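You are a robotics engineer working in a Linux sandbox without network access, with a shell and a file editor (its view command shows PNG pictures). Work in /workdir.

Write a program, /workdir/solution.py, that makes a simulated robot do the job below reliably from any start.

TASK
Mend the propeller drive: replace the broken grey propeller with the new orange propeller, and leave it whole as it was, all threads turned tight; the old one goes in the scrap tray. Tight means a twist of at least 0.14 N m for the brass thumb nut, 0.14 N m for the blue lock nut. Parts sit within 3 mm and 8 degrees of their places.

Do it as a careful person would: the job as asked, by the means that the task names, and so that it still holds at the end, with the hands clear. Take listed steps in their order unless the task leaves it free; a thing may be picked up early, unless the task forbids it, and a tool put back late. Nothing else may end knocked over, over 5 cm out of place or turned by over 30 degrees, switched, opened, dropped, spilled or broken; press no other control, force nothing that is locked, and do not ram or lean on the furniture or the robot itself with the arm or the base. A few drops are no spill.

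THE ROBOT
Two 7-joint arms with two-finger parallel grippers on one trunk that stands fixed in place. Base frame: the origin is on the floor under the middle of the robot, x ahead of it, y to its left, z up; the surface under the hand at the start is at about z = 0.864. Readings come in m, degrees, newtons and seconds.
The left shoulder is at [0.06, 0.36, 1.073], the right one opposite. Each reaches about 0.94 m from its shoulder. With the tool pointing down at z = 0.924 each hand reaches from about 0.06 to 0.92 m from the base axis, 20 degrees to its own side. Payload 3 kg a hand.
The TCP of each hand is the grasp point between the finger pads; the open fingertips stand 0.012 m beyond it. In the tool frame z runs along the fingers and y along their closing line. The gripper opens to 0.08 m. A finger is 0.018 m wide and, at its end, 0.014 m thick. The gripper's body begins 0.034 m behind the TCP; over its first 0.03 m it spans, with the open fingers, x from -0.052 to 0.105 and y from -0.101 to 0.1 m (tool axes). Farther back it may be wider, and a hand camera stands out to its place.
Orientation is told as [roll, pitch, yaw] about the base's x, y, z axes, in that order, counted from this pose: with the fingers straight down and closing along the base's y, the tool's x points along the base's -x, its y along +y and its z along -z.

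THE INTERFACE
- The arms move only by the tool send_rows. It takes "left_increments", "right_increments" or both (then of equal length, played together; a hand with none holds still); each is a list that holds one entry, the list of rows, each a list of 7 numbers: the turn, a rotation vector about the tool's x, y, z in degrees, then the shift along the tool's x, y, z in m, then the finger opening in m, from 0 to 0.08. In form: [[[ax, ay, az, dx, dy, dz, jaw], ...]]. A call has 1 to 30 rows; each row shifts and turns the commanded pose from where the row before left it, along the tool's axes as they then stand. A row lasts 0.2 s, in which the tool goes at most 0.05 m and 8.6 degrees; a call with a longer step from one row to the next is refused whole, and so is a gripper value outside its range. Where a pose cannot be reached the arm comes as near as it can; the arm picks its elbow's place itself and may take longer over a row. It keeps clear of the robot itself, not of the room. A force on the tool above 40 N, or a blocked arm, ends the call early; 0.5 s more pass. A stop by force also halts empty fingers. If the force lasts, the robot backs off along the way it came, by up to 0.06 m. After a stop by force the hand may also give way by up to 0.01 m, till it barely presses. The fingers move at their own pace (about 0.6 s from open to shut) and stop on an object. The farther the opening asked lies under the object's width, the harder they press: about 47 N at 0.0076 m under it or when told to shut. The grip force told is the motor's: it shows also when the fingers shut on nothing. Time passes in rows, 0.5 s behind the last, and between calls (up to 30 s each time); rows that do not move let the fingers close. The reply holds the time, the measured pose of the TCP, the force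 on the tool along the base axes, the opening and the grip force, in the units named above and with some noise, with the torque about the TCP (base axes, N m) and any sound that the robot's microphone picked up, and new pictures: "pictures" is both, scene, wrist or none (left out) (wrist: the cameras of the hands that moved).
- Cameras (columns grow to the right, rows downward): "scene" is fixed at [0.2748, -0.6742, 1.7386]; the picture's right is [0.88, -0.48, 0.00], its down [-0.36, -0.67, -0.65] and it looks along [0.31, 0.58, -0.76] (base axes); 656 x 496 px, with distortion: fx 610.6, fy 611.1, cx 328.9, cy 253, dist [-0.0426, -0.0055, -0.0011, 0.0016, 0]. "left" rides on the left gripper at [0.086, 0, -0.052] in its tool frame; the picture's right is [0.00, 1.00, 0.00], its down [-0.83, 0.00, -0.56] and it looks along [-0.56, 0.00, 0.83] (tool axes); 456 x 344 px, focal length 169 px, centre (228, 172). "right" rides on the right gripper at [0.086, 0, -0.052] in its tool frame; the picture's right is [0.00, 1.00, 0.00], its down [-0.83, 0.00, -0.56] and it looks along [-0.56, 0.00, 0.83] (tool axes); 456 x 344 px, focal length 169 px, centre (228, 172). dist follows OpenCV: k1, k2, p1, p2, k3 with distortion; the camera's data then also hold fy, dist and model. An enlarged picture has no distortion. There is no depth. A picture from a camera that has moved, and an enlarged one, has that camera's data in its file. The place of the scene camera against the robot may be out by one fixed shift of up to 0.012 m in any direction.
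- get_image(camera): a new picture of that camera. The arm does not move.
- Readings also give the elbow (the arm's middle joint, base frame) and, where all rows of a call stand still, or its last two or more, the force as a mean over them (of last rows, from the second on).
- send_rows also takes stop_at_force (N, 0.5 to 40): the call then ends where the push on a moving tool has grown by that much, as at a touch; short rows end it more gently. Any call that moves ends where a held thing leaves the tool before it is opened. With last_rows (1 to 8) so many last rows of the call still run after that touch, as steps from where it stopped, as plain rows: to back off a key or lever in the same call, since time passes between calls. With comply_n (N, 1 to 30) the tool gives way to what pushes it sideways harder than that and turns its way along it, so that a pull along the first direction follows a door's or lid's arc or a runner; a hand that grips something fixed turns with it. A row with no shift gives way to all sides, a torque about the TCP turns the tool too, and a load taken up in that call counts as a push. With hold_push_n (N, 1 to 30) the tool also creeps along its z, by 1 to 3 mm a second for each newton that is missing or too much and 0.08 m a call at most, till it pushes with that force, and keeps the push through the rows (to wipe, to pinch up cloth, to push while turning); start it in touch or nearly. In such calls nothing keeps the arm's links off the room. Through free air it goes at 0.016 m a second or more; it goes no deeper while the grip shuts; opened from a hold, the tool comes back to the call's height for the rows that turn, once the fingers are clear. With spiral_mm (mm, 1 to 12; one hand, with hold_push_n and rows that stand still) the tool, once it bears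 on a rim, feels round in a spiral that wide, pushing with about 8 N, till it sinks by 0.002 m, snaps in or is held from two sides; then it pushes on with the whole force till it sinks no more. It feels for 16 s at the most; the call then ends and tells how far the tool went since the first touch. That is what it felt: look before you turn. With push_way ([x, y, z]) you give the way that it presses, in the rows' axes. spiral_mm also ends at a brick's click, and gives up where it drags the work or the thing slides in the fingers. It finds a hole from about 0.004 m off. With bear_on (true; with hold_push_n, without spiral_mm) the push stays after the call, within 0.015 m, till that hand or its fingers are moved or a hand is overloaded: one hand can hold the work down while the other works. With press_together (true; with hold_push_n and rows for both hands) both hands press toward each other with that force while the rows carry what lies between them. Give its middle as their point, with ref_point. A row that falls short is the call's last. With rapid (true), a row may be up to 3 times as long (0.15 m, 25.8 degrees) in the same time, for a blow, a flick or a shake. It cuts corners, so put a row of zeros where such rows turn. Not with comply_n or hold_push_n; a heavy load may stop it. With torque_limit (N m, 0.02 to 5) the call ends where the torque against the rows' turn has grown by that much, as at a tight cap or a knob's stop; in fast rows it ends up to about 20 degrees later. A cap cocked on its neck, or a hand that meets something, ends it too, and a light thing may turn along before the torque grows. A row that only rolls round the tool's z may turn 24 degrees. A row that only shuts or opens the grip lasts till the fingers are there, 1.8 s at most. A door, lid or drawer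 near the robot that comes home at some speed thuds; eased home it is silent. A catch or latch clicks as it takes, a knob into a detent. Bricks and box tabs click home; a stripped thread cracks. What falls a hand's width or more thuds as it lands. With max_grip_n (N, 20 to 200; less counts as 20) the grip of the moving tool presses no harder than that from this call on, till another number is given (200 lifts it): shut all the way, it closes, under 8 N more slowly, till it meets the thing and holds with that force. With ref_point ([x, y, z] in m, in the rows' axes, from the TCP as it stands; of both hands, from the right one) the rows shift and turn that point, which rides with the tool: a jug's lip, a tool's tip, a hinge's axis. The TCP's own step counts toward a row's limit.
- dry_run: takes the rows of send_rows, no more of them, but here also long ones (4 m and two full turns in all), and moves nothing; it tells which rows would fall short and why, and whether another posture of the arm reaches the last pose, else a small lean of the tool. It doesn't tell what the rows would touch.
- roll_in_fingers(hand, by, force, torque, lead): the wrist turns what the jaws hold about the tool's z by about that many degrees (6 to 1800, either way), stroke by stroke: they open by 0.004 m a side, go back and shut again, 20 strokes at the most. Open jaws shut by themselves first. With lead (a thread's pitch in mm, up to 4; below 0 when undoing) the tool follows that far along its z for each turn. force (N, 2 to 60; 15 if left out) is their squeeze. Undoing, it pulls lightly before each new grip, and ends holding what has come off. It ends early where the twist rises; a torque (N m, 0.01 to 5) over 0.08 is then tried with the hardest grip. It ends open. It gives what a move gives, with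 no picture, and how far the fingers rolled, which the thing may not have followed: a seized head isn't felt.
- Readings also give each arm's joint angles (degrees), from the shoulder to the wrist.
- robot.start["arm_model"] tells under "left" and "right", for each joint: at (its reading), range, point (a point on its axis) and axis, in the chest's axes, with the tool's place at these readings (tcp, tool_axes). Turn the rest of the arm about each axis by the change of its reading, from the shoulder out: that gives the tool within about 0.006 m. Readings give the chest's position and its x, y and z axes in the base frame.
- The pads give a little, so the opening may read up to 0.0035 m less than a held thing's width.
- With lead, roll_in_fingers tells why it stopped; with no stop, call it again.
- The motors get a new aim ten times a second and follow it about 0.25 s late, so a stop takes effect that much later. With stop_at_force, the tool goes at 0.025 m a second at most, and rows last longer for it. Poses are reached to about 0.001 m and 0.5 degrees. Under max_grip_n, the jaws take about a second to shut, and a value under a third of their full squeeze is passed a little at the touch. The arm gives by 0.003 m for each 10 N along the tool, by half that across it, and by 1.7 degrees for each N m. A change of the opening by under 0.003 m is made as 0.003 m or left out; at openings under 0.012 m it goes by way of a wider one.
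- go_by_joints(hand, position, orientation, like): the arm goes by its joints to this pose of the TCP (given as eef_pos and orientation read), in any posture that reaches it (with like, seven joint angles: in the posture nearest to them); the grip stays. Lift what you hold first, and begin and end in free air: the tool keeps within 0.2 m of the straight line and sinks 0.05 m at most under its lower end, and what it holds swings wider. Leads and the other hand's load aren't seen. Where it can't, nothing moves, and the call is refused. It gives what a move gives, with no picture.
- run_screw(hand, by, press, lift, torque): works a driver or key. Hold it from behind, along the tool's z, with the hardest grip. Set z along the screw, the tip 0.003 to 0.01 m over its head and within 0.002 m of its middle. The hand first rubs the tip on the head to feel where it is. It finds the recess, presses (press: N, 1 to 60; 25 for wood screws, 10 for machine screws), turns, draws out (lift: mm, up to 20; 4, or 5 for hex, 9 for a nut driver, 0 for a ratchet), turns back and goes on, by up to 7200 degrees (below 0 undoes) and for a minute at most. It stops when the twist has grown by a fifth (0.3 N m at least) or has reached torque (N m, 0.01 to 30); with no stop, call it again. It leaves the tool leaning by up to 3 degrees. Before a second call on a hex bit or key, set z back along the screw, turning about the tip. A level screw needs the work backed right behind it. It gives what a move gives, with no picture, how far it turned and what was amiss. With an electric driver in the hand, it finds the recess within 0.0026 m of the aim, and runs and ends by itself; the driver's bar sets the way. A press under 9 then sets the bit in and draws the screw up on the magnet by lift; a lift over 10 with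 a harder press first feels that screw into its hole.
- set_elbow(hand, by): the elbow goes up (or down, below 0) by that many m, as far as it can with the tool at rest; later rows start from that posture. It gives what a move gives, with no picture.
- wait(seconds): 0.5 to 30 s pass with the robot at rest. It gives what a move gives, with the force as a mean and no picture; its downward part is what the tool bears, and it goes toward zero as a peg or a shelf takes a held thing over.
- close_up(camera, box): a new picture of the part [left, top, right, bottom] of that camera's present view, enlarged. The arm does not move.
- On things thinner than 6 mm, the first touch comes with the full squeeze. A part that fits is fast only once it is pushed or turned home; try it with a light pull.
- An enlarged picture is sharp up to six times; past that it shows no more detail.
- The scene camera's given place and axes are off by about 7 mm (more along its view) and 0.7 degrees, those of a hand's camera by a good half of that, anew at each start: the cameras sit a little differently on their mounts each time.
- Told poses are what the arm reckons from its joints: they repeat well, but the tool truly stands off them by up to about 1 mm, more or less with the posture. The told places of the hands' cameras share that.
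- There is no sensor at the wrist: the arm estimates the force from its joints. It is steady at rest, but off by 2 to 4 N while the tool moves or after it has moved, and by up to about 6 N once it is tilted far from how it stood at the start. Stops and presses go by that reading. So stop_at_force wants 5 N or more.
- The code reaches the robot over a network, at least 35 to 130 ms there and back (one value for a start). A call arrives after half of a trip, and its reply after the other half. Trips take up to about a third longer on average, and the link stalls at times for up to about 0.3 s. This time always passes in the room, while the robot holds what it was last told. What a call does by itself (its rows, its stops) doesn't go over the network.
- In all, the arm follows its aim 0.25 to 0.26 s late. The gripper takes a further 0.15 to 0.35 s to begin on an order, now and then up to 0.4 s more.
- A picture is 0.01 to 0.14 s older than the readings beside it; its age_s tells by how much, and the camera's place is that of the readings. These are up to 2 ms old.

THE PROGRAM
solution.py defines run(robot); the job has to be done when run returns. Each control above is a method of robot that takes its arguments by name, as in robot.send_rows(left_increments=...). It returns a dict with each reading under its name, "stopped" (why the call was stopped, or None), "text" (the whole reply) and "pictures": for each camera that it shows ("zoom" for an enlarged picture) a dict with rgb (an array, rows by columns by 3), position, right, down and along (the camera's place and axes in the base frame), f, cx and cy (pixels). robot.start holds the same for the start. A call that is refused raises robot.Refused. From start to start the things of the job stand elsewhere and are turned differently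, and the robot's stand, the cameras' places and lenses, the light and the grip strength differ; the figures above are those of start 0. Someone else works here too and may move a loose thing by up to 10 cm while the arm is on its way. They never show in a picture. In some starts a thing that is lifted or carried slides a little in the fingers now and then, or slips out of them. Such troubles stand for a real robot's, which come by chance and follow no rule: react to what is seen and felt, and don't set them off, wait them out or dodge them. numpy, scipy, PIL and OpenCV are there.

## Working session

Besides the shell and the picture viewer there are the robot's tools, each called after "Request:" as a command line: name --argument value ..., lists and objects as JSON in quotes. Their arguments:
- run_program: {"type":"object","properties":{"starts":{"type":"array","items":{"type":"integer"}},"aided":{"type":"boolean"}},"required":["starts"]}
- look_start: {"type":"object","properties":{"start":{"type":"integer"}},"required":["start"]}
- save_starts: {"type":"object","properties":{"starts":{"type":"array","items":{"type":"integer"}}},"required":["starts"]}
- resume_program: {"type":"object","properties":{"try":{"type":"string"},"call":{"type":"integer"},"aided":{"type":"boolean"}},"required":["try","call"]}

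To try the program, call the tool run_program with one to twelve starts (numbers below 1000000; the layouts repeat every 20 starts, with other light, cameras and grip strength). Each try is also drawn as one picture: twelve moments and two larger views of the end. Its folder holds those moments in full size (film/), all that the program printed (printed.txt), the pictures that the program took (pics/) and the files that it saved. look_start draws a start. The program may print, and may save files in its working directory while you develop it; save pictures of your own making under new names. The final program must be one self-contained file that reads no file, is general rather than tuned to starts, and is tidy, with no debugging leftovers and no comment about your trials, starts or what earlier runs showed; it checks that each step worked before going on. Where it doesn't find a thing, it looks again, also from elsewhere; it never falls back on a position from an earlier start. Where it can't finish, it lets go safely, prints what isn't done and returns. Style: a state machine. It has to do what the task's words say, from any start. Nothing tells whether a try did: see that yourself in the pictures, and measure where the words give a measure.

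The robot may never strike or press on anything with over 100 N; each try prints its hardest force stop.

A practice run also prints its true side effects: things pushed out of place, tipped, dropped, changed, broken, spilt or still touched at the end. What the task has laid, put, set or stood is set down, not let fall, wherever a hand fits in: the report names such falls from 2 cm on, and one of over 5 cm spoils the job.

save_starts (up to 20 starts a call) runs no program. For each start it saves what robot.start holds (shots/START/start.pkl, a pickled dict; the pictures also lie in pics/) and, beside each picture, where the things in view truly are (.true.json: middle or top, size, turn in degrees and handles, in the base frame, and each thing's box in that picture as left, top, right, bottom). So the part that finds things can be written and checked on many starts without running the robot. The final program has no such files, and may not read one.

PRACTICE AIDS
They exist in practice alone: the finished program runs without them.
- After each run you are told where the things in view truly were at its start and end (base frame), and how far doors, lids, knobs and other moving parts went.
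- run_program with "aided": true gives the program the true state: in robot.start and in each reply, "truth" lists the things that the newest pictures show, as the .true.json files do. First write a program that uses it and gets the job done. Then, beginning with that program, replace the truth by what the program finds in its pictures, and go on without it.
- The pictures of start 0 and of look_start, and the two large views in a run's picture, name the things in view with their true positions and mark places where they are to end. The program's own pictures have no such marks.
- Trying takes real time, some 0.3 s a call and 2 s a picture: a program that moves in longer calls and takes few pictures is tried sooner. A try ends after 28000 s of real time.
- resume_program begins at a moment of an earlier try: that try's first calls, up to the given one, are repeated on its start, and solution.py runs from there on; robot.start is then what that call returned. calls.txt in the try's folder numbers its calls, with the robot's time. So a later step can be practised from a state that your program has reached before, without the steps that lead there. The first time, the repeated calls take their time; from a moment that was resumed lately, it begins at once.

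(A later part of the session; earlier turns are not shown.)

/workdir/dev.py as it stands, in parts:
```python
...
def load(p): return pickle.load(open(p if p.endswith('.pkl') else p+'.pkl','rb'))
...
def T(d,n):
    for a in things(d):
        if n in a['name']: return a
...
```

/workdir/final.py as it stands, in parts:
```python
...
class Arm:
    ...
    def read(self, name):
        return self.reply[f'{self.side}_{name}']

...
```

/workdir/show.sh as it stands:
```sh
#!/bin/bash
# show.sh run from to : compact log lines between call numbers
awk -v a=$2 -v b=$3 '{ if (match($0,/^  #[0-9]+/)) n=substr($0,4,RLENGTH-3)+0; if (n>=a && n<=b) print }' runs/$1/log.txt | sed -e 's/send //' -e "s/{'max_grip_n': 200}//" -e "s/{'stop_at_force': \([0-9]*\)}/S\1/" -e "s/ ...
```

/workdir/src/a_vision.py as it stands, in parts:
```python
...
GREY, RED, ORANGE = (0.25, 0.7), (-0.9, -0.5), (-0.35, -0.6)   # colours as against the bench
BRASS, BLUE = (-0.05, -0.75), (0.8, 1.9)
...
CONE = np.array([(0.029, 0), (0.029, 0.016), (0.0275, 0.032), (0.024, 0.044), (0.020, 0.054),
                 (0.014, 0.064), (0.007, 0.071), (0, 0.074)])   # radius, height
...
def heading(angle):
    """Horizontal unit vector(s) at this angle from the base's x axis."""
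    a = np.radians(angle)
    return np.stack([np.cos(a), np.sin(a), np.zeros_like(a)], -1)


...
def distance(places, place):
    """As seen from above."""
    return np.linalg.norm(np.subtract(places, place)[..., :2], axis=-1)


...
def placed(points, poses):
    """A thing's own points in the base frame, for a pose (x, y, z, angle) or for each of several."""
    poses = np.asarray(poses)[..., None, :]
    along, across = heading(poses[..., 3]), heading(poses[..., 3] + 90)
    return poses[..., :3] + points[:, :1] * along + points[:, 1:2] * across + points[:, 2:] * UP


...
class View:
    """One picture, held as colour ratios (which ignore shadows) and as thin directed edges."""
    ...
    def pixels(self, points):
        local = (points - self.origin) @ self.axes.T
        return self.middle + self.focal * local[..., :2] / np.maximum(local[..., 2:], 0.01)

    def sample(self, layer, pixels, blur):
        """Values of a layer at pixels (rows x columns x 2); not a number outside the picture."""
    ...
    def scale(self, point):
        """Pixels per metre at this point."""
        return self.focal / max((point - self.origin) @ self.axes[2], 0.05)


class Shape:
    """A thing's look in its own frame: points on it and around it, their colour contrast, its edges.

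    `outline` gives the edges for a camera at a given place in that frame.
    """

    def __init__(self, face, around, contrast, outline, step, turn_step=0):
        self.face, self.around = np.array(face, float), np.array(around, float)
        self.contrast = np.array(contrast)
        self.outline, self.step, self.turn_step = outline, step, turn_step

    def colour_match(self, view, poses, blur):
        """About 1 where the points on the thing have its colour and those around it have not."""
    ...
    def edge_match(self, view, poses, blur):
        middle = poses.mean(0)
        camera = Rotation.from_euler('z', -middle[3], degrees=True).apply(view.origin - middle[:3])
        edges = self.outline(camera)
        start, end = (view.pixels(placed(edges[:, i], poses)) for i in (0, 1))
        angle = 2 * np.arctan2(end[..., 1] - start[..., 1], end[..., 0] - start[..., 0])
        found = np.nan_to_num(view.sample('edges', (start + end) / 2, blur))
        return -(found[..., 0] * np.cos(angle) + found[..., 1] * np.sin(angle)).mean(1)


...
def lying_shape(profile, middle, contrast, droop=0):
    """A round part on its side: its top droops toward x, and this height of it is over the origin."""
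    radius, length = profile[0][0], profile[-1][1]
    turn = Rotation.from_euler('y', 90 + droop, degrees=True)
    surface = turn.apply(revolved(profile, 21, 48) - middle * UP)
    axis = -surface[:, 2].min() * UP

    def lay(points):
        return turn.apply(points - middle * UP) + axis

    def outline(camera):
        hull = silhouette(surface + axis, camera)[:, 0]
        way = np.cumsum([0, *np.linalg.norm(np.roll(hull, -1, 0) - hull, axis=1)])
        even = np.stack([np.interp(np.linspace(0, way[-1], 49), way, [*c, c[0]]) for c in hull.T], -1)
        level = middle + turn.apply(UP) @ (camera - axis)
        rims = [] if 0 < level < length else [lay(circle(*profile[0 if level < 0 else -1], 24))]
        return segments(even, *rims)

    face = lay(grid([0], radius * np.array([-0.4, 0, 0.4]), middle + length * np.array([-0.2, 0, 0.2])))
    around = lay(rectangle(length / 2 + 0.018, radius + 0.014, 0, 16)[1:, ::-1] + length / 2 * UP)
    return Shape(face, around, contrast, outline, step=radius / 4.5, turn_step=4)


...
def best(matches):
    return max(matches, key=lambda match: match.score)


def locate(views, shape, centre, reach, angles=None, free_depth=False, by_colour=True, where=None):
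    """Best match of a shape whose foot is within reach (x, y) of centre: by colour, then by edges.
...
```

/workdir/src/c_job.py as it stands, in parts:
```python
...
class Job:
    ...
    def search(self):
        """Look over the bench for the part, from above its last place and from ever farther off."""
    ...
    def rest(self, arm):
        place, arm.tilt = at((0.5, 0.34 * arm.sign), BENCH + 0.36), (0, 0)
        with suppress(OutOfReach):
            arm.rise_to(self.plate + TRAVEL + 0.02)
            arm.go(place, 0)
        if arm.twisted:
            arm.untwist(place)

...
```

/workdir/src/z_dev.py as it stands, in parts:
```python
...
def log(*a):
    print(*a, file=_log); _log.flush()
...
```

```bash
cd /workdir && ./show.sh 026_start0 112 134 170 | grep -v -E "LOCATE" | head -60;  ./show.sh 026_start2 76 93 170 | grep -v -E "LOCATE" | head -60
```

```text
#112 t156 l n1 p[0.6518,0.2477,0.9683] o[0.0,0.2,3.0] F[1.2,-2.2,-0.1] w0.0798 g0 J18  
#113 t158 l n4 p[0.6516,0.2477,1.0805] o[0.0,0.0,3.0] F[1.4,-1.5,0.0] w0.0798 g0 J16  
#114 t158 r n1 p[0.5005,-0.3402,1.223] o[0.0,0.3,0.2] F[-1.2,-0.4,-0.1] w0.0800 g0 J2  
#115 t159 l n1 p[0.6517,0.2476,1.0805] o[0.0,0.0,3.0] F[1.3,-1.7,0.3] w0.0798 g0 J16  
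STATE search spinner cone call 115
#116 t160 l n3 p[0.6519,0.2471,1.1438] o[0.0,0.0,3.0] F[1.1,-1.4,-0.8] w0.0798 g0 J15  
#117 t162 l n1 p[0.6894,0.2475,1.1443] o[0.0,-0.1,0.2] F[-0.2,-0.9,1.1] w0.0798 g0 J13  
#118 close_up left p027_search_spinner
#119 close_up left p028_search_spinner
LYING [0.6626 0.2831 0.868 ] ang 50.0 col 0.00 edge 0.65 -> True True
STATE pick_up spinner cone call 119
#120 t167 l n4 p[0.6628,0.2828,0.9693] o[0.0,-0.1,0.2] F[1.2,-1.0,1.2] w0.0798 g0 J11  
#121 close_up left p029_pick_up_spinner
LYING [0.6291 0.2531 0.868 ] ang 89.7 col 0.00 edge 0.74 -> True True
#122 t170 l n1 p[0.6291,0.2532,0.968] o[0.1,-0.2,0.2] F[1.9,-0.8,0.6] w0.0798 g0 J14  
#123 close_up left p030_pick_up_spinner
LYING [0.6612 0.2843 0.868 ] ang 63.4 col 0.00 edge 0.74 -> True True
#124 t173 l n1 p[0.6611,0.2836,0.9691] o[0.0,-0.1,0.2] F[0.1,-1.4,0.7] w0.0798 g0 J11  
#125 close_up left p031_pick_up_spinner
LYING [0.6614 0.2847 0.868 ] ang 63.8 col 0.00 edge 0.66 -> True True
POSTURE [0.661 0.285 0.903] [-116.    0.] room 0.007
#126 t178 l n5 p[0.6618,0.2842,0.9688] o[0.0,0.2,-116.0] F[1.8,-1.3,1.2] w0.0798 g0 J-101  
#127 t178 l n1 p[0.6622,0.2849,0.969] o[0.0,0.2,-116.0] F[1.6,-1.7,0.9] w0.0798 g0 J-101  
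#128 t179 l n2 p[0.6617,0.2848,0.9628] o[0.0,0.2,-116.5] F[1.3,-1.6,1.4] w0.0798 g0 J-101 S5 
#129 t183 l n13 p[0.6615,0.2847,0.9028] o[-0.1,0.2,-116.4] F[0.8,-1.9,1.5] w0.0798 g0 J-98 S5 
#130 t184 l n1 p[0.6616,0.2845,0.9033] o[0.1,0.2,-116.5] F[0.9,-1.6,3.8] w0.0498 g47 J-98  
TRUE cone [0.665,0.293,0.892] -18.0 117
#131 t186 l n4 p[0.6616,0.2851,0.9275] o[0.0,0.2,-116.4] F[1.1,-0.8,0.6] w0.0497 g46 J-100  
TRUE cone [0.665,0.293,0.916] -18.0 117
STATE park spinner cone call 131
POSTURE [0.66  0.74  0.904] [-90.  60.] room 0.081
INJECTED DROP spinner cone
#132 t190 l n17 p[0.6614,0.2852,1.097] o[0.0,0.2,-116.5] F[-0.8,-1.0,1.2] w0.0578 g0 J-105  ['heard: thud']
TRUE cone [0.667,0.294,0.892] -18.0 117
#133 t192 l n1 p[0.6614,0.2852,1.097] o[0.0,0.2,-116.4] F[-0.9,-0.9,1.2] w0.0000 g36 J-105  
SETBACK the spinner cone slipped out of the fingers
STATE recover spinner cone call 133
#134 t193 l n1 p[0.6614,0.2852,1.097] o[0.0,0.2,-116.4] F[-0.8,-0.9,1.2] w0.0795 g0 J-105  
#76 close_up left p019_search_spinner
LYING [0.6955 0.0645 0.864 ] ang 171.6 col 0.57 edge 0.52 -> False True
#77 close_up left p020_search_spinner
LYING [0.6575 0.2488 0.868 ] ang 178.7 col 0.00 edge 0.54 -> False True
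#78 close_up left p021_search_spinner
LYING [0.6581 0.2665 0.868 ] ang 178.3 col 0.00 edge 0.41 -> False True
#79 close_up left p022_search_spinner
LYING [0.6679 0.3395 0.868 ] ang 279.5 col 0.00 edge 0.66 -> True True
STATE pick_up spinner cone call 79
#80 t122 l n3 p[0.6676,0.3393,1.0811] o[-0.2,0.0,-0.2] F[0.6,0.4,1.0] w0.0795 g0 J3  
#81 t124 l n3 p[0.6678,0.3392,0.9697] o[-0.1,0.1,-0.1] F[-0.5,-0.8,0.8] w0.0795 g0 J4  
#82 close_up left p023_pick_up_spinner
LYING [0.6667 0.3399 0.868 ] ang 280.3 col 0.00 edge 0.65 -> True True
POSTURE [0.667 0.34  0.903] [-80.   0.] room 0.007
#83 t128 l n4 p[0.6687,0.339,0.9685] o[-0.1,0.3,-79.9] F[0.7,0.0,0.2] w0.0795 g0 J-73  
#84 t128 l n1 p[0.6672,0.3394,0.969] o[-0.1,0.2,-79.5] F[0.8,1.7,1.1] w0.0795 g0 J-72  
#85 t129 l n2 p[0.6668,0.3391,0.963] o[-0.1,0.2,-79.5] F[-0.6,0.8,1.7] w0.0795 g0 J-72 S5 
#86 t132 l n13 p[0.6666,0.3399,0.9029] o[-0.1,0.2,-79.5] F[-0.4,0.0,1.2] w0.0795 g0 J-71 S5 
#87 t134 l n1 p[0.6666,0.34,0.9027] o[-0.1,0.2,-79.8] F[-0.4,0.7,1.4] w0.0510 g34 J-71  
#88 t136 l n4 p[0.6667,0.3397,0.9281] o[-0.1,0.2,-79.8] F[0.4,-0.2,0.7] w0.0510 g34 J-72  
TRUE cone [0.668,0.331,0.918] -165.0 118
STATE park spinner cone call 88
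POSTURE [0.66  0.66  0.904] [-90. -32.] room 0.044
#89 t140 l n17 p[0.6667,0.3398,1.0975] o[-0.1,0.2,-79.8] F[-0.9,0.3,-0.8] w0.0510 g34 J-75  
TRUE cone [0.668,0.331,1.087] -165.0 118
#90 t140 l n1 p[0.6667,0.3398,1.0973] o[-0.1,0.2,-79.8] F[-1.0,0.3,-0.7] w0.0510 g34 J-75  
#91 t141 l n2 p[0.6667,0.3399,1.0973] o[-0.1,0.2,-89.8] F[1.4,0.4,1.4] w0.0510 g34 J-85  
TRUE cone [0.666,0.331,1.087] -175.0 118
INJECTED DROP spinner cone
#92 t143 l n2 p[0.6653,0.4314,1.0972] o[-0.1,0.2,-90.2] F[-0.1,0.3,1.2] w0.0588 g0 J-95  ['heard: thud']
TRUE cone [0.665,0.425,0.892] -175.0 117
#93 t144 l n1 p[0.6653,0.4313,1.0973] o[-0.1,0.3,-90.2] F[0.0,0.2,1.2] w0.0000 g25 J-95  
SETBACK the spinner cone slipped out of the fingers
STATE recover spinner cone call 93
```

```bash
cd /workdir && cat dev.py t6.py; nproc; python3 - <<'E'
import pickle,glob
d=pickle.load(open(glob.glob('runs/026_start0/p029*')[0],'rb')); print(d['truth'] if not isinstance(d['truth'],dict) else d['truth'].keys())
E
```

```text
import pickle, numpy as np, cv2, glob
def load(p): return pickle.load(open(p if p.endswith('.pkl') else p+'.pkl','rb'))
def things(d):
    t=d['truth']
    if isinstance(t,dict): t=t.get('things',t)
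    return t or []
def T(d,n):
    for a in things(d):
        if n in a['name']: return a
def proj(c,P):
    d=np.asarray(P,float)-c['position']; z=d@c['along']
    return np.stack([c['cx']+c['f']*(d@c['right'])/z, c['cy']+c['f']*(d@c['down'])/z],-1)
def plan(c,z,x0,x1,y0,y1,res,img=None):
    xs=np.arange(x1,x0,-res); ys=np.arange(y1,y0,-res)
    P=np.stack(np.broadcast_arrays(xs[:,None],ys[None,:],z),-1)
    uv=proj(c,P).astype(np.float32)-0.5
    return cv2.remap(c['rgb'] if img is None else img,uv[...,0],uv[...,1],cv2.INTER_LINEAR)
exec(open('src/a_vision.py').read())
import pickle,glob,time
R={'blue':(0.0118,0.011,BLUE),'brass':(0.0133,0.011,BRASS),'washer':(0.0135,0.005,GREY)}
ims=[]
def test(run,n,name,place):
    f=glob.glob(f'runs/{run}/p{n:03d}_*.pkl')[0]; pic=pickle.load(open(f,'rb'))['pic']; v=View(pic)
    if name=='cone': S,L,r=CONE_SHAPE,lying_shape(CONE,0.028,GREY,28),0.029
    else: r,h,c=R[name]; S,L=ring_shape(r,h,c),lying_shape([(r,0),(r,h)],h/2,c)
    place=at(place,BENCH); t=time.time()
    u=locate([v],S,place,(0.03,0.03),free_depth=name=='cone')
    near=place if name=='cone' else at(u.place,BENCH)
    l=best(locate([v],L,near,(r,r),[k]) for k in range(0,360,15))
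    print(run,n,name,'flat %.2f %.2f'%(u.colour,u.edges),'lying',np.round(l.place,4),'%.0f %.2f %.2f'%(l.angle,l.colour,l.edges),'%.1fs'%(time.time()-t), 'axis',L.face[:,2].mean().round(4))
    im=np.ascontiguousarray(pic['rgb'][:,:,::-1]); pose=np.array([*l.place,l.angle])
    cam=Rotation.from_euler('z',-l.angle,degrees=True).apply(v.origin-l.place)
    for a,b in L.outline(cam):
        q=v.pixels(placed(np.array([a,b]),pose)).round().astype(int); cv2.line(im,tuple(q[0]),tuple(q[1]),(0,255,0),1)
    ims.append(cv2.resize(im,(456,344)))
test('023_start25',9,'cone',(0.7856,0.6327)); test('023_start25',10,'cone',(0.7828,0.6327))
test('023_start24',59,'blue',(0.5278,0.4735)); test('023_start24',142,'blue',(0.5221,0.7619)); test('023_start24',144,'blue',(0.508,0.7577))
from dev import load,T
for n in (11,13):
    a=T(load(glob.glob(f'runs/018_start8/p{n:03d}_*.pkl')[0]),'blue'); print(a['centre'],a['yaw'],a['tilt']); test('018_start8',n,'blue',a['centre'])
test('023_start24',9,'cone',(0.6643,0.6114))
while len(ims)%3: ims.append(np.zeros_like(ims[0]))
cv2.imwrite('v.png',np.vstack([np.hstack(ims[i:i+3]) for i in range(0,len(ims),3)]))
2
[{'name': 'new orange propeller', 'centre': [0.63, -0.28, 0.89], 'size': [0.254, 0.029, 0.012], 'yaw': -90.0, 'tilt': 0, 'foot_top_z': [0.884, 0.896]}, {'name': 'spinner cone', 'centre': [0.665, 0.292, 0.892], 'size': [0.058, 0.058, 0.074], 'yaw': -19.0, 'tilt': 117, 'foot_top_z': [0.843, 0.94]}, {'name': 'broken grey propeller', 'centre': [0.675, 0.038, 0.982], 'size': [0.217, 0.029, 0.012], 'yaw': -90.0, 'tilt': 0, 'foot_top_z': [0.976, 0.988]}, {'name': 'scrap tray', 'top': [0.645, 0.36, 0.868], 'size': [0.28, 0.09], 'yaw': -90.0}, {'name': 'scrap tray', 'centre': [0.645, 0.36, 0.875], 'size': [0.29, 0.1, 0.022], 'yaw': -90.0, 'tilt': 0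, 'foot_top_z': [0.864, 0.886]}, {'name': 'upper left workbench drawer', 'centre': [0.732, 0.45, 0.72], 'handles': [[0.55, 0.445, 0.729]], 'moves': 'slides', 'axis': [-1.0, 0.0, 0.0], 'now': 0.0, 'shut_open': [0.0, 0.3]}, {'name': 'balsa sheet', 'centre': [0.966, 0.32, 0.872], 'size': [0.61, 0.1, 0.003], 'yaw': -88.0, 'tilt': 0, 'foot_top_z': [0.87, 0.874]}, {'name': 'balsa sheet', 'centre': [0.978, 0.335, 0.869], 'size': [0.61, 0.1, 0.003], 'yaw': -90.0, 'tilt': 0, 'foot_top_z': [0.867, 0.87]}, {'name': 'balsa sheet', 'centre': [0.99, 0.35, 0.866], 'size': [0.61, 0.1, 0.003], 'yaw': -91.0, 'tilt': 0, 'foot_top_z': [0.864, 0.867]}, {'name': 'lower left workbench drawer', 'centre': [0.732, 0.45, 0.626], 'handles': [[0.55, 0.445, 0.635]], 'moves': 'slides', 'axis': [-1.0, 0.0, 0.0], 'now': 0.0, 'shut_open': [0.0, 0.3]}, {'name': 'propeller leaflet', 'centre': [0.784, -0.334, 0.997], 'size': [0.42, 0.193, 0.265], 'yaw': -93.0, 'tilt': 0, 'foot_top_z': [0.864, 1.129]}]
```

```bash
cd /workdir && cat > t7.py <<'E'
exec(open('src/a_vision.py').read())
import pickle,glob,re
from dev import load,T
L=lying_shape(CONE,0.028,GREY,28)
rows=[]
for run in sorted(glob.glob('runs/026_*')):
    pic=None; true=None; seen=set()
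    for l in open(run+'/log.txt'):
        m=re.search(r'close_up \w+ (p\d+\w+)',l)
        if m: pic=m[1]
        m=re.search(r'TRUE cone \[(.*?)\] (\S+) (\d+)',l)
        if m: true=np.array(eval(m[1])); tilt=int(m[3])
        m=re.search(r'LYING \[(.*?)\] ang (\S+) col (\S+) edge (\S+)',l)
        if m:
            p=np.array(m[1].split(),float); a=float(m[2])
            key=(round(p[0],2),round(p[1],2),round(a/10),pic.split('_')[1])
            if key in seen: continue
            seen.add(key)
            v=View(load(run+'/'+pic)['pic']); pose=np.array([[*p,a]])
            cam=Rotation.from_euler('z',-a,degrees=True).apply(v.origin-p); e=L.outline(cam)
            s,t=(v.pixels(placed(e[:,i],pose)) for i in (0,1))
            ang=2*np.arctan2(t[...,1]-s[...,1],t[...,0]-s[...,0])
            out=[]
            for k in (0.2,0.12):
                f=np.nan_to_num(v.sample('edges',(s+t)/2,0.8*k*L.step*v.scale(p)))
                x=-(f[...,0]*np.cos(ang)+f[...,1]*np.sin(ang))[0]
                out+=[x.mean(),np.minimum(x,0.9).mean(),np.minimum(x,0.5).mean()*2]
            ok=distance(p+0.009*heading(a),true)<0.012 and true[2]>0.8
            rows.append((ok,run[-6:],pic[:11],float(m[3]),tilt,*out))
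for ok in (True,False):
    r=[x for x in rows if x[0]==ok]; r.sort(key=lambda x:-x[5])
    for x in (r if ok else r[:22]): print(*x[:5],np.round(x[5:],2))
E
python3 t7.py
```

```text
True start0 p039_search 0.0 117 [0.41 0.36 0.47 0.32 0.31 0.45]
True start6 p012_search 0.0 118 [0.37 0.33 0.42 0.25 0.25 0.33]
True start6 p030_search 0.0 118 [0.33 0.31 0.38 0.23 0.22 0.31]
True start2 p023_pick_u 0.0 118 [0.33 0.3  0.42 0.28 0.27 0.38]
True start0 p040_pick_u 0.0 117 [0.33 0.32 0.45 0.26 0.26 0.4 ]
True start1 p022_search 0.0 117 [0.32 0.3  0.46 0.18 0.18 0.29]
True start1 p070_search 0.0 110 [0.32 0.27 0.32 0.2  0.2  0.28]
True start0 p028_search 0.0 117 [0.31 0.27 0.38 0.19 0.18 0.27]
True start1 p016_search 0.0 118 [0.31 0.28 0.39 0.19 0.19 0.3 ]
True start1 p071_search 0.0 110 [0.27 0.26 0.36 0.16 0.16 0.25]
True start1 p028_search 0.0 110 [0.26 0.26 0.43 0.14 0.14 0.24]
True start0 p023_pick_u 0.0 117 [0.22 0.22 0.36 0.15 0.15 0.26]
True start1 p080_pick_u 0.0 110 [0.19 0.19 0.28 0.15 0.15 0.24]
True start6 p013_pick_u 0.0 118 [0.16 0.15 0.23 0.11 0.1  0.17]
True start1 p023_pick_u 0.0 117 [0.12 0.12 0.2  0.09 0.09 0.14]
True start2 p030_search 0.0 117 [0.11 0.09 0.1  0.07 0.07 0.06]
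True start1 p017_pick_u 0.0 118 [0.1  0.1  0.14 0.07 0.07 0.09]
True start6 p019_pick_u 0.0 118 [0.1  0.1  0.16 0.07 0.07 0.11]
True start2 p022_search 0.0 118 [-0.04 -0.04 -0.1  -0.03 -0.03 -0.07]
False start4 p050_search 0.0 118 [0.61 0.59 0.75 0.42 0.42 0.66]
False start4 p137_search 0.0 118 [0.61 0.4  0.47 0.43 0.36 0.43]
False start0 p029_pick_u 0.0 117 [0.58 0.41 0.49 0.37 0.32 0.4 ]
False start5 p032_search 0.0 91 [0.56 0.34 0.37 0.34 0.29 0.35]
False start5 p036_search 0.0 91 [0.56 0.43 0.53 0.38 0.35 0.47]
False start4 p117_search 0.0 118 [0.53 0.51 0.62 0.35 0.35 0.55]
False start3 p009_search 0.0 108 [0.53 0.4  0.45 0.36 0.34 0.44]
False start5 p011_search 0.0 91 [0.53 0.44 0.55 0.32 0.31 0.48]
False start4 p038_search 0.0 118 [0.52 0.4  0.5  0.33 0.33 0.44]
False start3 p010_search 0.0 108 [0.51 0.4  0.49 0.34 0.32 0.41]
False start2 p015_pick_u 0.0 118 [0.5  0.43 0.56 0.36 0.34 0.47]
False start4 p047_search 0.0 118 [0.49 0.38 0.45 0.34 0.33 0.41]
False start5 p035_search 0.28 91 [0.48 0.36 0.36 0.25 0.25 0.39]
False start2 p012_pick_u 0.0 118 [0.47 0.38 0.53 0.3  0.29 0.4 ]
False start3 p051_search 0.0 117 [0.46 0.37 0.5  0.3  0.28 0.4 ]
False start4 p104_search 0.0 118 [0.45 0.35 0.39 0.27 0.27 0.38]
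False start4 p035_search 0.0 118 [0.45 0.33 0.39 0.26 0.24 0.32]
False start4 p116_search 0.0 118 [0.44 0.37 0.46 0.28 0.28 0.39]
False start4 p062_search 0.0 118 [0.44 0.34 0.39 0.27 0.27 0.38]
False start5 p019_search 0.57 91 [0.44 0.41 0.58 0.28 0.27 0.45]
False start4 p065_search 0.0 118 [0.43 0.35 0.47 0.26 0.26 0.36]
False start5 p014_search 0.0 91 [0.43 0.36 0.48 0.25 0.24 0.35]
```

```bash
cd /workdir && python3 - <<'E'
s=open('t7.py').read()
s=s.replace("""    pic=None;""","""    last=open(run+'/log.txt').read().strip().split('\\n')[-1]; lens=eval(last[5:].replace('array','np.array'))
    pic=None;""")
s=s.replace("""close_up \\w+ (p\\d+\\w+)',l)
        if m: pic=m[1]""","""close_up (\\w+) (p\\d+\\w+)',l)
        if m: pic=m[2]; side=m[1]=='right'""")
s=s.replace("v=View(load(run+'/'+pic)['pic']);","P=load(run+'/'+pic)['pic']; ax=np.array([P['right'],P['down'],P['along']]).T@np.array([[0,1,0],[-.83,0,-.56],[-.56,0,.83]]); v=View(P,ax@lens[side]/1000);")
open('t7.py','w').write(s)
E
python3 t7.py
```

```text
Traceback (most recent call last):
  File "/workdir/t7.py", line 7, in <module>
    last=open(run+'/log.txt').read().strip().split('\n')[-1]; lens=eval(last[5:].replace('array','np.array'))
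                                                                   ~~~~^^^^^^^^^^^^^^^^^^^^^^^^^^^^^^^^^^^^^^
  File "<string>", line 1
    0 t260 send r n1 p[0.5006, -0.3404, 1.2231] o[0.0, 0.3, 0.2] F[-0.9, -0.3, 0.1] w0.0800 g0 J2/-21/0/118/0/83/2
      ^^^^
SyntaxError: invalid syntax
```

```bash
cd /workdir && python3 - <<'E'
s=open('t7.py').read()
import re
i=s.index("    last=open"); j=s.index("\n",i)
s=s[:i]+"    import zlib; sn=pickle.load(open(run+'/states.pkl','rb')); d=pickle.loads(zlib.decompress(sn[max(sn)])); lens=[1000*np.array(a['lens_shift'][1]) for a in d['arms']]"+s[j:]
open('t7.py','w').write(s)
E
python3 t7.py
```

```text
True start0 p039_search 0.0 117 [0.83 0.63 0.76 0.62 0.57 0.71]
True start1 p017_pick_u 0.0 118 [0.68 0.63 0.78 0.63 0.6  0.8 ]
True start6 p012_search 0.0 118 [0.67 0.62 0.72 0.56 0.54 0.68]
True start6 p030_search 0.0 118 [0.67 0.62 0.75 0.52 0.51 0.69]
True start1 p022_search 0.0 117 [0.67 0.6  0.78 0.52 0.49 0.64]
True start2 p022_search 0.0 118 [0.66 0.59 0.69 0.59 0.57 0.7 ]
True start0 p028_search 0.0 117 [0.65 0.52 0.66 0.44 0.41 0.55]
True start1 p016_search 0.0 118 [0.65 0.54 0.66 0.47 0.45 0.6 ]
True start2 p023_pick_u 0.0 118 [0.65 0.56 0.66 0.51 0.5  0.68]
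True start1 p023_pick_u 0.0 117 [0.63 0.58 0.71 0.58 0.54 0.69]
True start0 p040_pick_u 0.0 117 [0.62 0.55 0.66 0.52 0.5  0.66]
True start0 p023_pick_u 0.0 117 [0.61 0.56 0.7  0.55 0.52 0.68]
True start1 p080_pick_u 0.0 110 [0.6  0.56 0.71 0.55 0.52 0.68]
True start6 p013_pick_u 0.0 118 [0.54 0.52 0.71 0.49 0.48 0.7 ]
True start1 p070_search 0.0 110 [0.54 0.41 0.49 0.37 0.36 0.45]
True start1 p028_search 0.0 110 [0.51 0.45 0.6  0.41 0.38 0.51]
True start2 p030_search 0.0 117 [0.48 0.44 0.53 0.42 0.4  0.52]
True start1 p071_search 0.0 110 [0.42 0.29 0.36 0.27 0.25 0.33]
True start6 p019_pick_u 0.0 118 [0.42 0.42 0.61 0.37 0.37 0.56]
False start5 p011_search 0.0 91 [0.85 0.55 0.63 0.61 0.52 0.62]
False start1 p063_search 0.0 110 [0.83 0.44 0.51 0.63 0.41 0.49]
False start2 p033_search -0.0 117 [0.8  0.38 0.44 0.61 0.37 0.43]
False start3 p118_search 0.0 117 [0.79 0.38 0.41 0.6  0.36 0.41]
False start4 p062_search 0.0 118 [0.75 0.37 0.43 0.58 0.37 0.43]
False start4 p104_search 0.0 118 [0.74 0.36 0.39 0.58 0.36 0.41]
False start0 p029_pick_u 0.0 117 [0.72 0.48 0.52 0.52 0.45 0.52]
False start4 p137_search 0.0 118 [0.71 0.44 0.49 0.5  0.41 0.5 ]
False start4 p053_search 0.0 118 [0.7  0.47 0.53 0.52 0.44 0.51]
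False start0 p016_search 0.0 117 [0.67 0.41 0.5  0.45 0.38 0.47]
False start3 p035_search 0.0 117 [0.67 0.44 0.51 0.45 0.39 0.49]
False start1 p052_search 0.0 110 [0.66 0.43 0.49 0.46 0.4  0.49]
False start3 p076_search 0.0 117 [0.66 0.4  0.45 0.49 0.4  0.46]
False start5 p032_search 0.0 91 [0.65 0.41 0.46 0.45 0.39 0.46]
False start0 p025_search 0.0 117 [0.64 0.43 0.52 0.45 0.4  0.49]
False start3 p017_search 0.0 108 [0.64 0.43 0.54 0.44 0.39 0.48]
False start1 p009_search 0.0 118 [0.64 0.46 0.53 0.45 0.42 0.5 ]
False start5 p036_search 0.0 91 [0.63 0.43 0.49 0.45 0.39 0.48]
False start5 p014_search 0.0 91 [0.63 0.44 0.53 0.44 0.38 0.49]
False start0 p022_search 0.0 117 [0.63 0.38 0.43 0.44 0.36 0.42]
False start5 p041_search 0.0 91 [0.63 0.45 0.55 0.44 0.39 0.51]
False start3 p047_search 0.0 117 [0.63 0.45 0.54 0.43 0.39 0.48]
```

```bash
cd /workdir && python3 - <<'E'
def sub(path, pairs):
    s=open(path).read()
    for a,b in pairs:
        assert s.count(a)==1,(s.count(a),a)
        s=s.replace(a,b)
    open(path,'w').write(s)
sub('src/a_vision.py',[
("""    `outline` gives the edges for a camera at a given place in that frame.
""","""    `outline` gives the edges for a camera at a given place in that frame. With `faint`, weak edges
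    count as much as strong ones, so that a few strong ones cannot make up for the rest.
"""),
("step, turn_step=0):\n        self.face","step, turn_step=0, faint=False):\n        self.face"),
("self.outline, self.step, self.turn_step = outline, step, turn_step","self.outline, self.step, self.turn_step, self.faint = outline, step, turn_step, faint"),
("""        return -(found[..., 0] * np.cos(angle) + found[..., 1] * np.sin(angle)).mean(1)
""","""        match = -(found[..., 0] * np.cos(angle) + found[..., 1] * np.sin(angle))
        return (np.tanh(2.5 * match) if self.faint else match).mean(1)
"""),
("step=radius / 4.5, turn_step=4)","step=radius / 4.5, turn_step=4, faint=True)"),
])
E
cat > t8.py <<'E'
import os; os.environ['OMP_NUM_THREADS']='1'
exec(open('src/a_vision.py').read()); cv2.setNumThreads(1)
import pickle,glob,re,zlib,random
from dev import load,T
from multiprocessing import Pool
R={'blue':(0.0118,0.011,BLUE),'brass':(0.0133,0.011,BRASS),'washer':(0.0135,0.005,GREY)}
SH={k:lying_shape([(r,0),(r,h)],h/2,c) for k,(r,h,c) in R.items()}; SH['cone']=lying_shape(CONE,0.028,GREY,28)
cases=[]
for run in sorted(glob.glob('runs/02[346]_*')):
    sn=pickle.load(open(run+'/states.pkl','rb')); d=pickle.loads(zlib.decompress(sn[max(sn)])); lens=[np.array(a['lens_shift'][1]) for a in d['arms']]
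    true={}; seen=set()
    for l in open(run+'/log.txt'):
        m=re.search(r'close_up (\w+) (p\d+\w+)',l)
        if m: pic=m[2]; side=m[1]=='right'; name=pic.split('_')[-1].replace('spinner','cone')
        m=re.search(r'TRUE (\w+) \[(.*?)\] (\S+) (\d+)',l)
        if m: true[m[1]]=np.array(eval(m[2])),int(m[4])
        m=re.search(r'LOCATE \S+.*?\[([-\d. ]+)\] ang (\S+) col (\S+) edge (\S+)',l)
        if m: up=(np.array(m[1].split(),float),float(m[3]),float(m[4]))
        m=re.search(r'LYING \[(.*?)\] ang (\S+) col (\S+) edge (\S+)',l)
        if m:
            p=np.array(m[1].split(),float); t,tilt=true[name]
            key=(round(p[0]/.02),round(p[1]/.02),pic.split('_')[1],name)
            if key in seen: continue
            seen.add(key)
            kind='absent' if distance(p,t)>0.03 or t[2]<0.8 or t[2]>0.95 else 'lying' if 20<tilt<160 else 'upright'
            cases.append((kind,run,pic,name,p,up,lens[side],t,tilt))
random.seed(1); cases=[c for c in cases if c[0]!='absent' or random.random()<0.3]
def f(c):
    kind,run,pic,name,p,up,lens,t,tilt=c
    P=load(run+'/'+pic)['pic']; ax=np.array([P['right'],P['down'],P['along']]).T@np.array([[0,1,0],[-.83,0,-.56],[-.56,0,.83]]); v=View(P,ax@lens)
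    r=0.029 if name=='cone' else R[name][0]; tray=p[2]>0.866
    l=best(locate([v],SH[name],p,(r,r),[k],by_colour=not tray) for k in range(0,360,15))
    return kind,name,run[5:],pic[:11],'tray' if tray else 'wood','tilt',tilt,'up %.2f %.2f'%up[1:],'lying %.2f %.2f'%(l.colour,l.edges),'off %.0f'%(1000*distance(l.place+0.009*heading(l.angle)*(name=='cone'),t))
print(len(cases))
with Pool(2) as P: out=P.map(f,cases)
for o in sorted(out): print(*o)
E
timeout 570 python3 t8.py
```

```text
158
absent blue 023_start24 p036_recove tray tilt 90 up 0.00 0.36 lying -0.00 0.47 off 257
absent blue 023_start24 p059_recove wood tilt 90 up 0.12 0.21 lying 0.04 0.62 off 435
absent blue 023_start24 p077_recove tray tilt 90 up -0.00 0.26 lying -0.00 0.49 off 275
absent blue 023_start24 p116_recove tray tilt 90 up 0.00 0.25 lying 0.00 0.49 off 298
absent blue 023_start24 p143_pick_u wood tilt 90 up 0.35 0.21 lying 0.43 0.55 off 632
absent cone 024_start25 p012_pick_u wood tilt 117 up 0.70 0.15 lying 0.58 0.59 off 269
absent cone 024_start25 p016_pick_u wood tilt 117 up 0.50 0.34 lying 0.49 0.37 off 484
absent cone 024_start25 p017_pick_u wood tilt 117 up 0.53 0.23 lying 0.58 0.43 off 560
absent cone 024_start25 p023_pick_u wood tilt 117 up 0.46 0.12 lying 0.51 0.34 off 282
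absent cone 024_start25 p026_pick_u wood tilt 117 up 0.26 0.16 lying 0.25 0.54 off 422
absent cone 024_start25 p028_pick_u wood tilt 117 up 0.52 0.50 lying 0.68 0.44 off 297
absent cone 024_start25 p042_recove wood tilt 117 up 0.75 0.13 lying 0.57 0.45 off 413
absent cone 024_start25 p052_pick_u wood tilt 117 up 0.52 0.12 lying 0.61 0.27 off 286
absent cone 024_start25 p062_recove wood tilt 117 up 0.45 0.51 lying 0.64 0.43 off 299
absent cone 024_start25 p076_pick_u wood tilt 117 up 0.44 0.50 lying 0.65 0.43 off 287
absent cone 024_start25 p077_pick_u wood tilt 117 up 0.38 0.36 lying 0.42 0.50 off 331
absent cone 024_start25 p085_pick_u wood tilt 117 up 0.43 0.27 lying 0.41 0.55 off 283
absent cone 024_start25 p164_pick_u wood tilt 117 up 0.40 0.14 lying 0.37 0.29 off 272
absent cone 024_start28 p063_pick_u wood tilt 117 up 0.30 0.35 lying 0.35 0.49 off 394
absent cone 024_start28 p064_pick_u wood tilt 117 up 0.57 0.23 lying 0.67 0.41 off 417
absent cone 024_start28 p069_pick_u wood tilt 117 up 0.19 0.58 lying 0.41 0.56 off 289
absent cone 024_start28 p094_recove tray tilt 117 up 0.00 0.46 lying 0.00 0.55 off 336
absent cone 024_start28 p096_recove wood tilt 117 up 0.29 0.22 lying 0.49 0.65 off 147
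absent cone 024_start28 p107_pick_u wood tilt 117 up 0.41 0.51 lying 0.50 0.52 off 671
absent cone 024_start28 p123_pick_u wood tilt 117 up 0.36 0.39 lying 0.47 0.43 off 340
absent cone 024_start28 p145_pick_u wood tilt 117 up 0.10 0.24 lying 0.04 0.53 off 430
absent cone 024_start28 p150_pick_u wood tilt 117 up 0.05 0.25 lying 0.55 0.27 off 380
absent cone 024_start28 p193_pick_u tray tilt 117 up 0.00 0.41 lying -0.00 0.53 off 368
absent cone 024_start28 p207_pick_u tray tilt 117 up 0.00 0.43 lying 0.00 0.55 off 333
absent cone 024_start28 p245_pick_u wood tilt 117 up 0.51 0.29 lying 0.41 0.39 off 873
absent cone 024_start28 p247_recove wood tilt 117 up 0.27 0.38 lying 0.62 0.45 off 413
absent cone 024_start28 p253_pick_u wood tilt 117 up 0.41 0.05 lying 0.49 0.38 off 357
absent cone 024_start28 p320_pick_u wood tilt 117 up 0.36 0.15 lying 0.42 0.47 off 133
absent cone 024_start28 p360_pick_u tray tilt 117 up 0.00 0.48 lying -0.00 0.52 off 370
absent cone 024_start29 p009_recove tray tilt 0 up 0.00 0.32 lying 0.00 0.53 off 224
absent cone 024_start29 p011_recove wood tilt 0 up 0.33 0.29 lying 0.49 0.55 off 83
absent cone 024_start29 p014_pick_u wood tilt 0 up 0.63 0.25 lying 0.48 0.39 off 43
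absent cone 024_start29 p015_pick_u wood tilt 0 up -0.04 0.30 lying 0.47 0.28 off 86
absent cone 024_start29 p023_pick_u wood tilt 0 up 0.41 0.42 lying 0.37 0.64 off 161
absent cone 024_start29 p025_pick_u tray tilt 0 up 0.00 0.42 lying 0.00 0.60 off 232
absent cone 024_start29 p030_pick_u tray tilt 0 up 0.00 0.40 lying 0.00 0.56 off 422
absent cone 024_start29 p038_pick_u tray tilt 0 up 0.00 0.31 lying 0.00 0.47 off 371
absent cone 024_start29 p050_pick_u wood tilt 0 up 0.61 0.17 lying 0.40 0.54 off 20
absent cone 024_start29 p057_pick_u wood tilt 0 up 0.69 0.31 lying 0.53 0.33 off 59
absent cone 024_start29 p065_pick_u wood tilt 0 up 0.35 0.37 lying 0.40 0.56 off 272
absent cone 024_start29 p071_recove wood tilt 0 up 0.47 0.45 lying 0.51 0.43 off 87
absent cone 024_start29 p080_pick_u wood tilt 0 up 0.42 0.36 lying 0.33 0.67 off 160
absent cone 024_start29 p088_pick_u tray tilt 0 up 0.00 0.40 lying 0.00 0.55 off 423
absent cone 024_start29 p093_pick_u tray tilt 0 up -0.00 0.35 lying -0.00 0.61 off 442
absent cone 024_start29 p099_pick_u wood tilt 0 up -0.00 0.23 lying 0.92 0.34 off 397
absent cone 024_start29 p151_pick_u tray tilt 0 up 0.00 0.31 lying 0.00 0.52 off 251
absent cone 024_start29 p165_pick_u wood tilt 0 up 0.48 0.39 lying 0.44 0.66 off 18
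absent cone 024_start29 p196_pick_u wood tilt 0 up 0.67 0.37 lying 0.75 0.53 off 421
absent cone 024_start29 p199_recove tray tilt 0 up 0.00 0.34 lying 0.00 0.49 off 267
absent cone 024_start29 p278_pick_u wood tilt 0 up 0.42 0.35 lying 0.89 0.14 off 102
absent cone 024_start29 p293_recove wood tilt 0 up 0.56 0.38 lying 0.54 0.33 off 95
absent cone 024_start29 p310_pick_u wood tilt 0 up 0.36 0.40 lying 0.39 0.58 off 273
absent cone 024_start29 p319_pick_u wood tilt 0 up 0.73 0.32 lying 0.51 0.39 off 87
absent cone 024_start30 p009_recove wood tilt 118 up 0.58 0.21 lying 0.29 0.47 off 56
absent cone 024_start30 p014_pick_u wood tilt 118 up 0.55 0.18 lying 0.53 0.49 off 26
absent cone 024_start30 p015_pick_u wood tilt 118 up 0.75 0.13 lying 0.65 0.34 off 105
absent cone 026_start0 p026_pick_u tray tilt 117 up 0.00 0.43 lying 0.00 0.73 off 1
absent cone 026_start1 p010_pick_u tray tilt 118 up 0.00 0.47 lying 0.00 0.60 off 66
absent cone 026_start1 p012_search tray tilt 118 up 0.00 0.36 lying 0.00 0.52 off 74
absent cone 026_start1 p031_search tray tilt 110 up 0.00 0.38 lying 0.00 0.65 off 129
absent cone 026_start1 p058_search tray tilt 110 up 0.00 0.25 lying 0.00 0.53 off 137
absent cone 026_start1 p061_search wood tilt 110 up 0.44 0.18 lying 0.51 0.42 off 114
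absent cone 026_start1 p062_search wood tilt 110 up 0.26 0.24 lying 0.33 0.56 off 113
absent cone 026_start1 p073_search tray tilt 110 up 0.00 0.33 lying -0.00 0.43 off 198
absent cone 026_start2 p029_search tray tilt 117 up 0.00 0.33 lying 0.00 0.37 off 61
absent cone 026_start3 p010_search tray tilt 108 up -0.00 0.32 lying 0.00 0.51 off 533
absent cone 026_start3 p013_search tray tilt 108 up 0.00 0.25 lying 0.00 0.39 off 565
absent cone 026_start3 p014_search tray tilt 108 up 0.00 0.41 lying 0.00 0.62 off 608
absent cone 026_start3 p015_search tray tilt 108 up 0.00 0.35 lying 0.00 0.60 off 617
absent cone 026_start3 p034_search tray tilt 117 up 0.00 0.20 lying 0.00 0.48 off 558
absent cone 026_start3 p036_pick_u tray tilt 117 up 0.00 0.26 lying 0.00 0.49 off 594
absent cone 026_start3 p042_search tray tilt 117 up 0.00 0.24 lying 0.00 0.32 off 548
absent cone 026_start3 p054_search tray tilt 117 up 0.00 0.27 lying 0.00 0.53 off 551
absent cone 026_start3 p062_search tray tilt 117 up 0.00 0.44 lying 0.00 0.62 off 535
absent cone 026_start3 p072_search tray tilt 117 up 0.00 0.27 lying 0.00 0.34 off 545
absent cone 026_start3 p077_pick_u tray tilt 117 up 0.00 0.30 lying 0.00 0.44 off 517
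absent cone 026_start3 p090_pick_u tray tilt 117 up 0.00 0.42 lying 0.00 0.59 off 513
absent cone 026_start3 p097_search tray tilt 117 up 0.00 0.24 lying 0.00 0.37 off 558
absent cone 026_start4 p011_search tray tilt 118 up 0.00 0.33 lying 0.00 0.53 off 162
absent cone 026_start4 p012_search tray tilt 118 up 0.00 0.38 lying 0.00 0.48 off 211
absent cone 026_start4 p013_search tray tilt 118 up 0.00 0.26 lying 0.00 0.40 off 225
absent cone 026_start4 p015_search tray tilt 118 up 0.00 0.36 lying 0.00 0.55 off 330
absent cone 026_start4 p025_search wood tilt 118 up 0.48 0.06 lying 0.46 0.39 off 205
absent cone 026_start4 p026_search wood tilt 118 up 0.49 0.14 lying 0.28 0.47 off 357
absent cone 026_start4 p028_search tray tilt 118 up 0.00 0.38 lying 0.00 0.42 off 180
absent cone 026_start4 p031_search tray tilt 118 up 0.00 0.21 lying 0.00 0.33 off 341
absent cone 026_start4 p032_search tray tilt 118 up 0.00 0.33 lying 0.00 0.49 off 368
absent cone 026_start4 p035_search tray tilt 118 up 0.00 0.33 lying 0.00 0.53 off 155
absent cone 026_start4 p044_search tray tilt 118 up 0.00 0.29 lying 0.00 0.45 off 335
absent cone 026_start4 p053_search tray tilt 118 up 0.00 0.34 lying 0.00 0.66 off 332
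absent cone 026_start4 p054_pick_u tray tilt 118 up 0.00 0.27 lying 0.00 0.50 off 346
absent cone 026_start4 p086_search wood tilt 118 up 0.46 0.25 lying 0.45 0.53 off 142
absent cone 026_start4 p102_search wood tilt 118 up 0.32 0.11 lying 0.40 0.44 off 229
absent cone 026_start4 p103_search wood tilt 118 up 0.40 0.04 lying 0.38 0.45 off 512
absent cone 026_start4 p105_pick_u tray tilt 118 up 0.00 0.33 lying 0.00 0.58 off 167
absent cone 026_start5 p033_pick_u tray tilt 91 up 0.00 0.38 lying 0.00 0.49 off 50
absent cone 026_start5 p035_search wood tilt 91 up 0.15 0.32 lying 0.12 0.63 off 333
absent cone 026_start5 p036_search tray tilt 91 up 0.00 0.38 lying 0.00 0.50 off 138
absent cone 026_start5 p037_pick_u tray tilt 91 up 0.00 0.41 lying 0.00 0.51 off 148
absent cone 026_start5 p061_search wood tilt 91 up 0.47 0.23 lying 0.79 0.36 off 371
absent cone 026_start5 p062_search tray tilt 91 up 0.00 0.50 lying 0.00 0.65 off 162
absent cone 026_start6 p009_search tray tilt 118 up 0.00 0.32 lying 0.00 0.56 off 63
lying cone 023_start25 p009_recove wood tilt 118 up 0.88 0.37 lying 0.94 0.92 off 2
lying cone 023_start25 p010_pick_u wood tilt 118 up 0.91 0.26 lying 0.92 0.86 off 1
lying cone 024_start30 p017_pick_u wood tilt 118 up 0.60 0.45 lying 0.79 0.79 off 0
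lying cone 026_start0 p017_pick_u tray tilt 117 up 0.00 0.31 lying 0.00 0.83 off 1
lying cone 026_start0 p020_pick_u tray tilt 117 up 0.00 0.33 lying 0.00 0.84 off 1
lying cone 026_start0 p022_search tray tilt 117 up 0.00 0.64 lying 0.00 0.78 off 1
lying cone 026_start1 p016_search tray tilt 118 up 0.00 0.37 lying 0.00 0.71 off 2
lying cone 026_start1 p017_pick_u tray tilt 118 up 0.00 0.34 lying 0.00 0.76 off 0
lying cone 026_start1 p022_search tray tilt 117 up 0.00 0.44 lying 0.00 0.82 off 2
lying cone 026_start1 p023_pick_u tray tilt 117 up 0.00 0.29 lying 0.00 0.71 off 1
lying cone 026_start1 p057_search tray tilt 110 up 0.00 0.22 lying 0.00 0.65 off 2
lying cone 026_start2 p022_search tray tilt 118 up 0.00 0.35 lying 0.00 0.72 off 1
lying cone 026_start2 p023_pick_u tray tilt 118 up 0.00 0.28 lying 0.00 0.65 off 0
lying cone 026_start2 p030_search tray tilt 117 up 0.00 0.33 lying 0.00 0.52 off 31
lying cone 026_start5 p058_search tray tilt 91 up 0.00 0.45 lying 0.00 0.62 off 2
lying cone 026_start6 p012_search tray tilt 118 up 0.00 0.43 lying 0.00 0.72 off 2
lying cone 026_start6 p013_pick_u tray tilt 118 up 0.00 0.27 lying 0.00 0.69 off 0
lying cone 026_start6 p025_pick_u tray tilt 118 up 0.00 0.26 lying 0.00 0.67 off 1
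upright blue 024_start24 p021_pick_u wood tilt 0 up 1.00 0.72 lying 0.95 0.51 off 4
upright blue 024_start28 p030_recove wood tilt 0 up 0.99 0.73 lying 0.95 0.40 off 7
upright brass 023_start20 p010_park_b wood tilt 0 up 0.96 0.68 lying 0.96 0.49 off 8
upright brass 023_start20 p025_pick_u wood tilt 0 up 0.96 0.70 lying 0.74 0.55 off 4
upright brass 023_start21 p010_park_b wood tilt 0 up 0.96 0.55 lying 0.83 0.45 off 7
upright brass 023_start21 p017_pick_u wood tilt 0 up 0.96 0.72 lying 0.87 0.46 off 6
upright brass 023_start22 p010_park_b wood tilt 0 up 0.93 0.71 lying 0.91 0.48 off 8
upright brass 023_start22 p023_pick_u wood tilt 0 up 0.94 0.71 lying 0.83 0.53 off 5
upright brass 023_start23 p010_park_b wood tilt 0 up 0.92 0.71 lying 0.83 0.47 off 7
upright brass 023_start23 p020_pick_u wood tilt 0 up 0.90 0.65 lying 0.79 0.48 off 7
upright brass 023_start24 p016_recove wood tilt 0 up 0.74 0.69 lying 0.63 0.46 off 2
upright brass 023_start24 p017_pick_u wood tilt 0 up 0.78 0.71 lying 0.81 0.46 off 3
upright brass 023_start24 p018_park_b wood tilt 0 up 0.97 0.63 lying 0.84 0.46 off 6
upright brass 023_start24 p030_pick_u wood tilt 0 up 0.96 0.55 lying 0.82 0.45 off 5
upright brass 024_start24 p011_recove wood tilt 0 up 0.80 0.70 lying 0.76 0.41 off 6
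upright brass 024_start24 p012_pick_u wood tilt 0 up 0.92 0.55 lying 0.98 0.41 off 7
upright brass 024_start24 p013_park_b wood tilt 0 up 0.97 0.62 lying 0.72 0.58 off 2
upright brass 024_start24 p020_pick_u wood tilt 0 up 0.98 0.57 lying 0.93 0.43 off 6
upright brass 024_start26 p010_park_b wood tilt 0 up 0.97 0.64 lying 0.94 0.42 off 7
upright brass 024_start27 p010_park_b wood tilt 0 up 0.92 0.70 lying 0.92 0.51 off 8
upright brass 024_start27 p023_pick_u wood tilt 0 up 0.90 0.67 lying 0.80 0.51 off 7
upright brass 024_start28 p012_pick_u wood tilt 0 up 0.90 0.62 lying 0.83 0.46 off 7
upright brass 024_start28 p014_recove wood tilt 0 up 0.94 0.66 lying 0.84 0.62 off 6
upright brass 024_start28 p015_pick_u wood tilt 0 up 0.95 0.71 lying 0.80 0.47 off 6
upright brass 024_start28 p016_park_b wood tilt 0 up 0.95 0.63 lying 0.96 0.41 off 8
upright brass 024_start28 p027_pick_u wood tilt 0 up 0.96 0.62 lying 0.89 0.40 off 7
upright brass 024_start31 p010_park_b wood tilt 0 up 0.92 0.69 lying 0.83 0.51 off 6
upright washer 023_start20 p011_park_w wood tilt 0 up 0.82 0.74 lying 0.74 0.52 off 9
upright washer 023_start23 p011_park_w wood tilt 0 up 0.89 0.74 lying 0.87 0.47 off 8
upright washer 023_start24 p019_park_w wood tilt 0 up 0.90 0.74 lying 0.91 0.41 off 5
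upright washer 024_start24 p014_park_w wood tilt 0 up 0.91 0.73 lying 0.90 0.50 off 7
upright washer 024_start31 p012_recove wood tilt 0 up 0.70 0.55 lying 0.62 0.44 off 10
upright washer 024_start31 p015_recove wood tilt 0 up 0.67 0.37 lying 0.64 0.46 off 5
```

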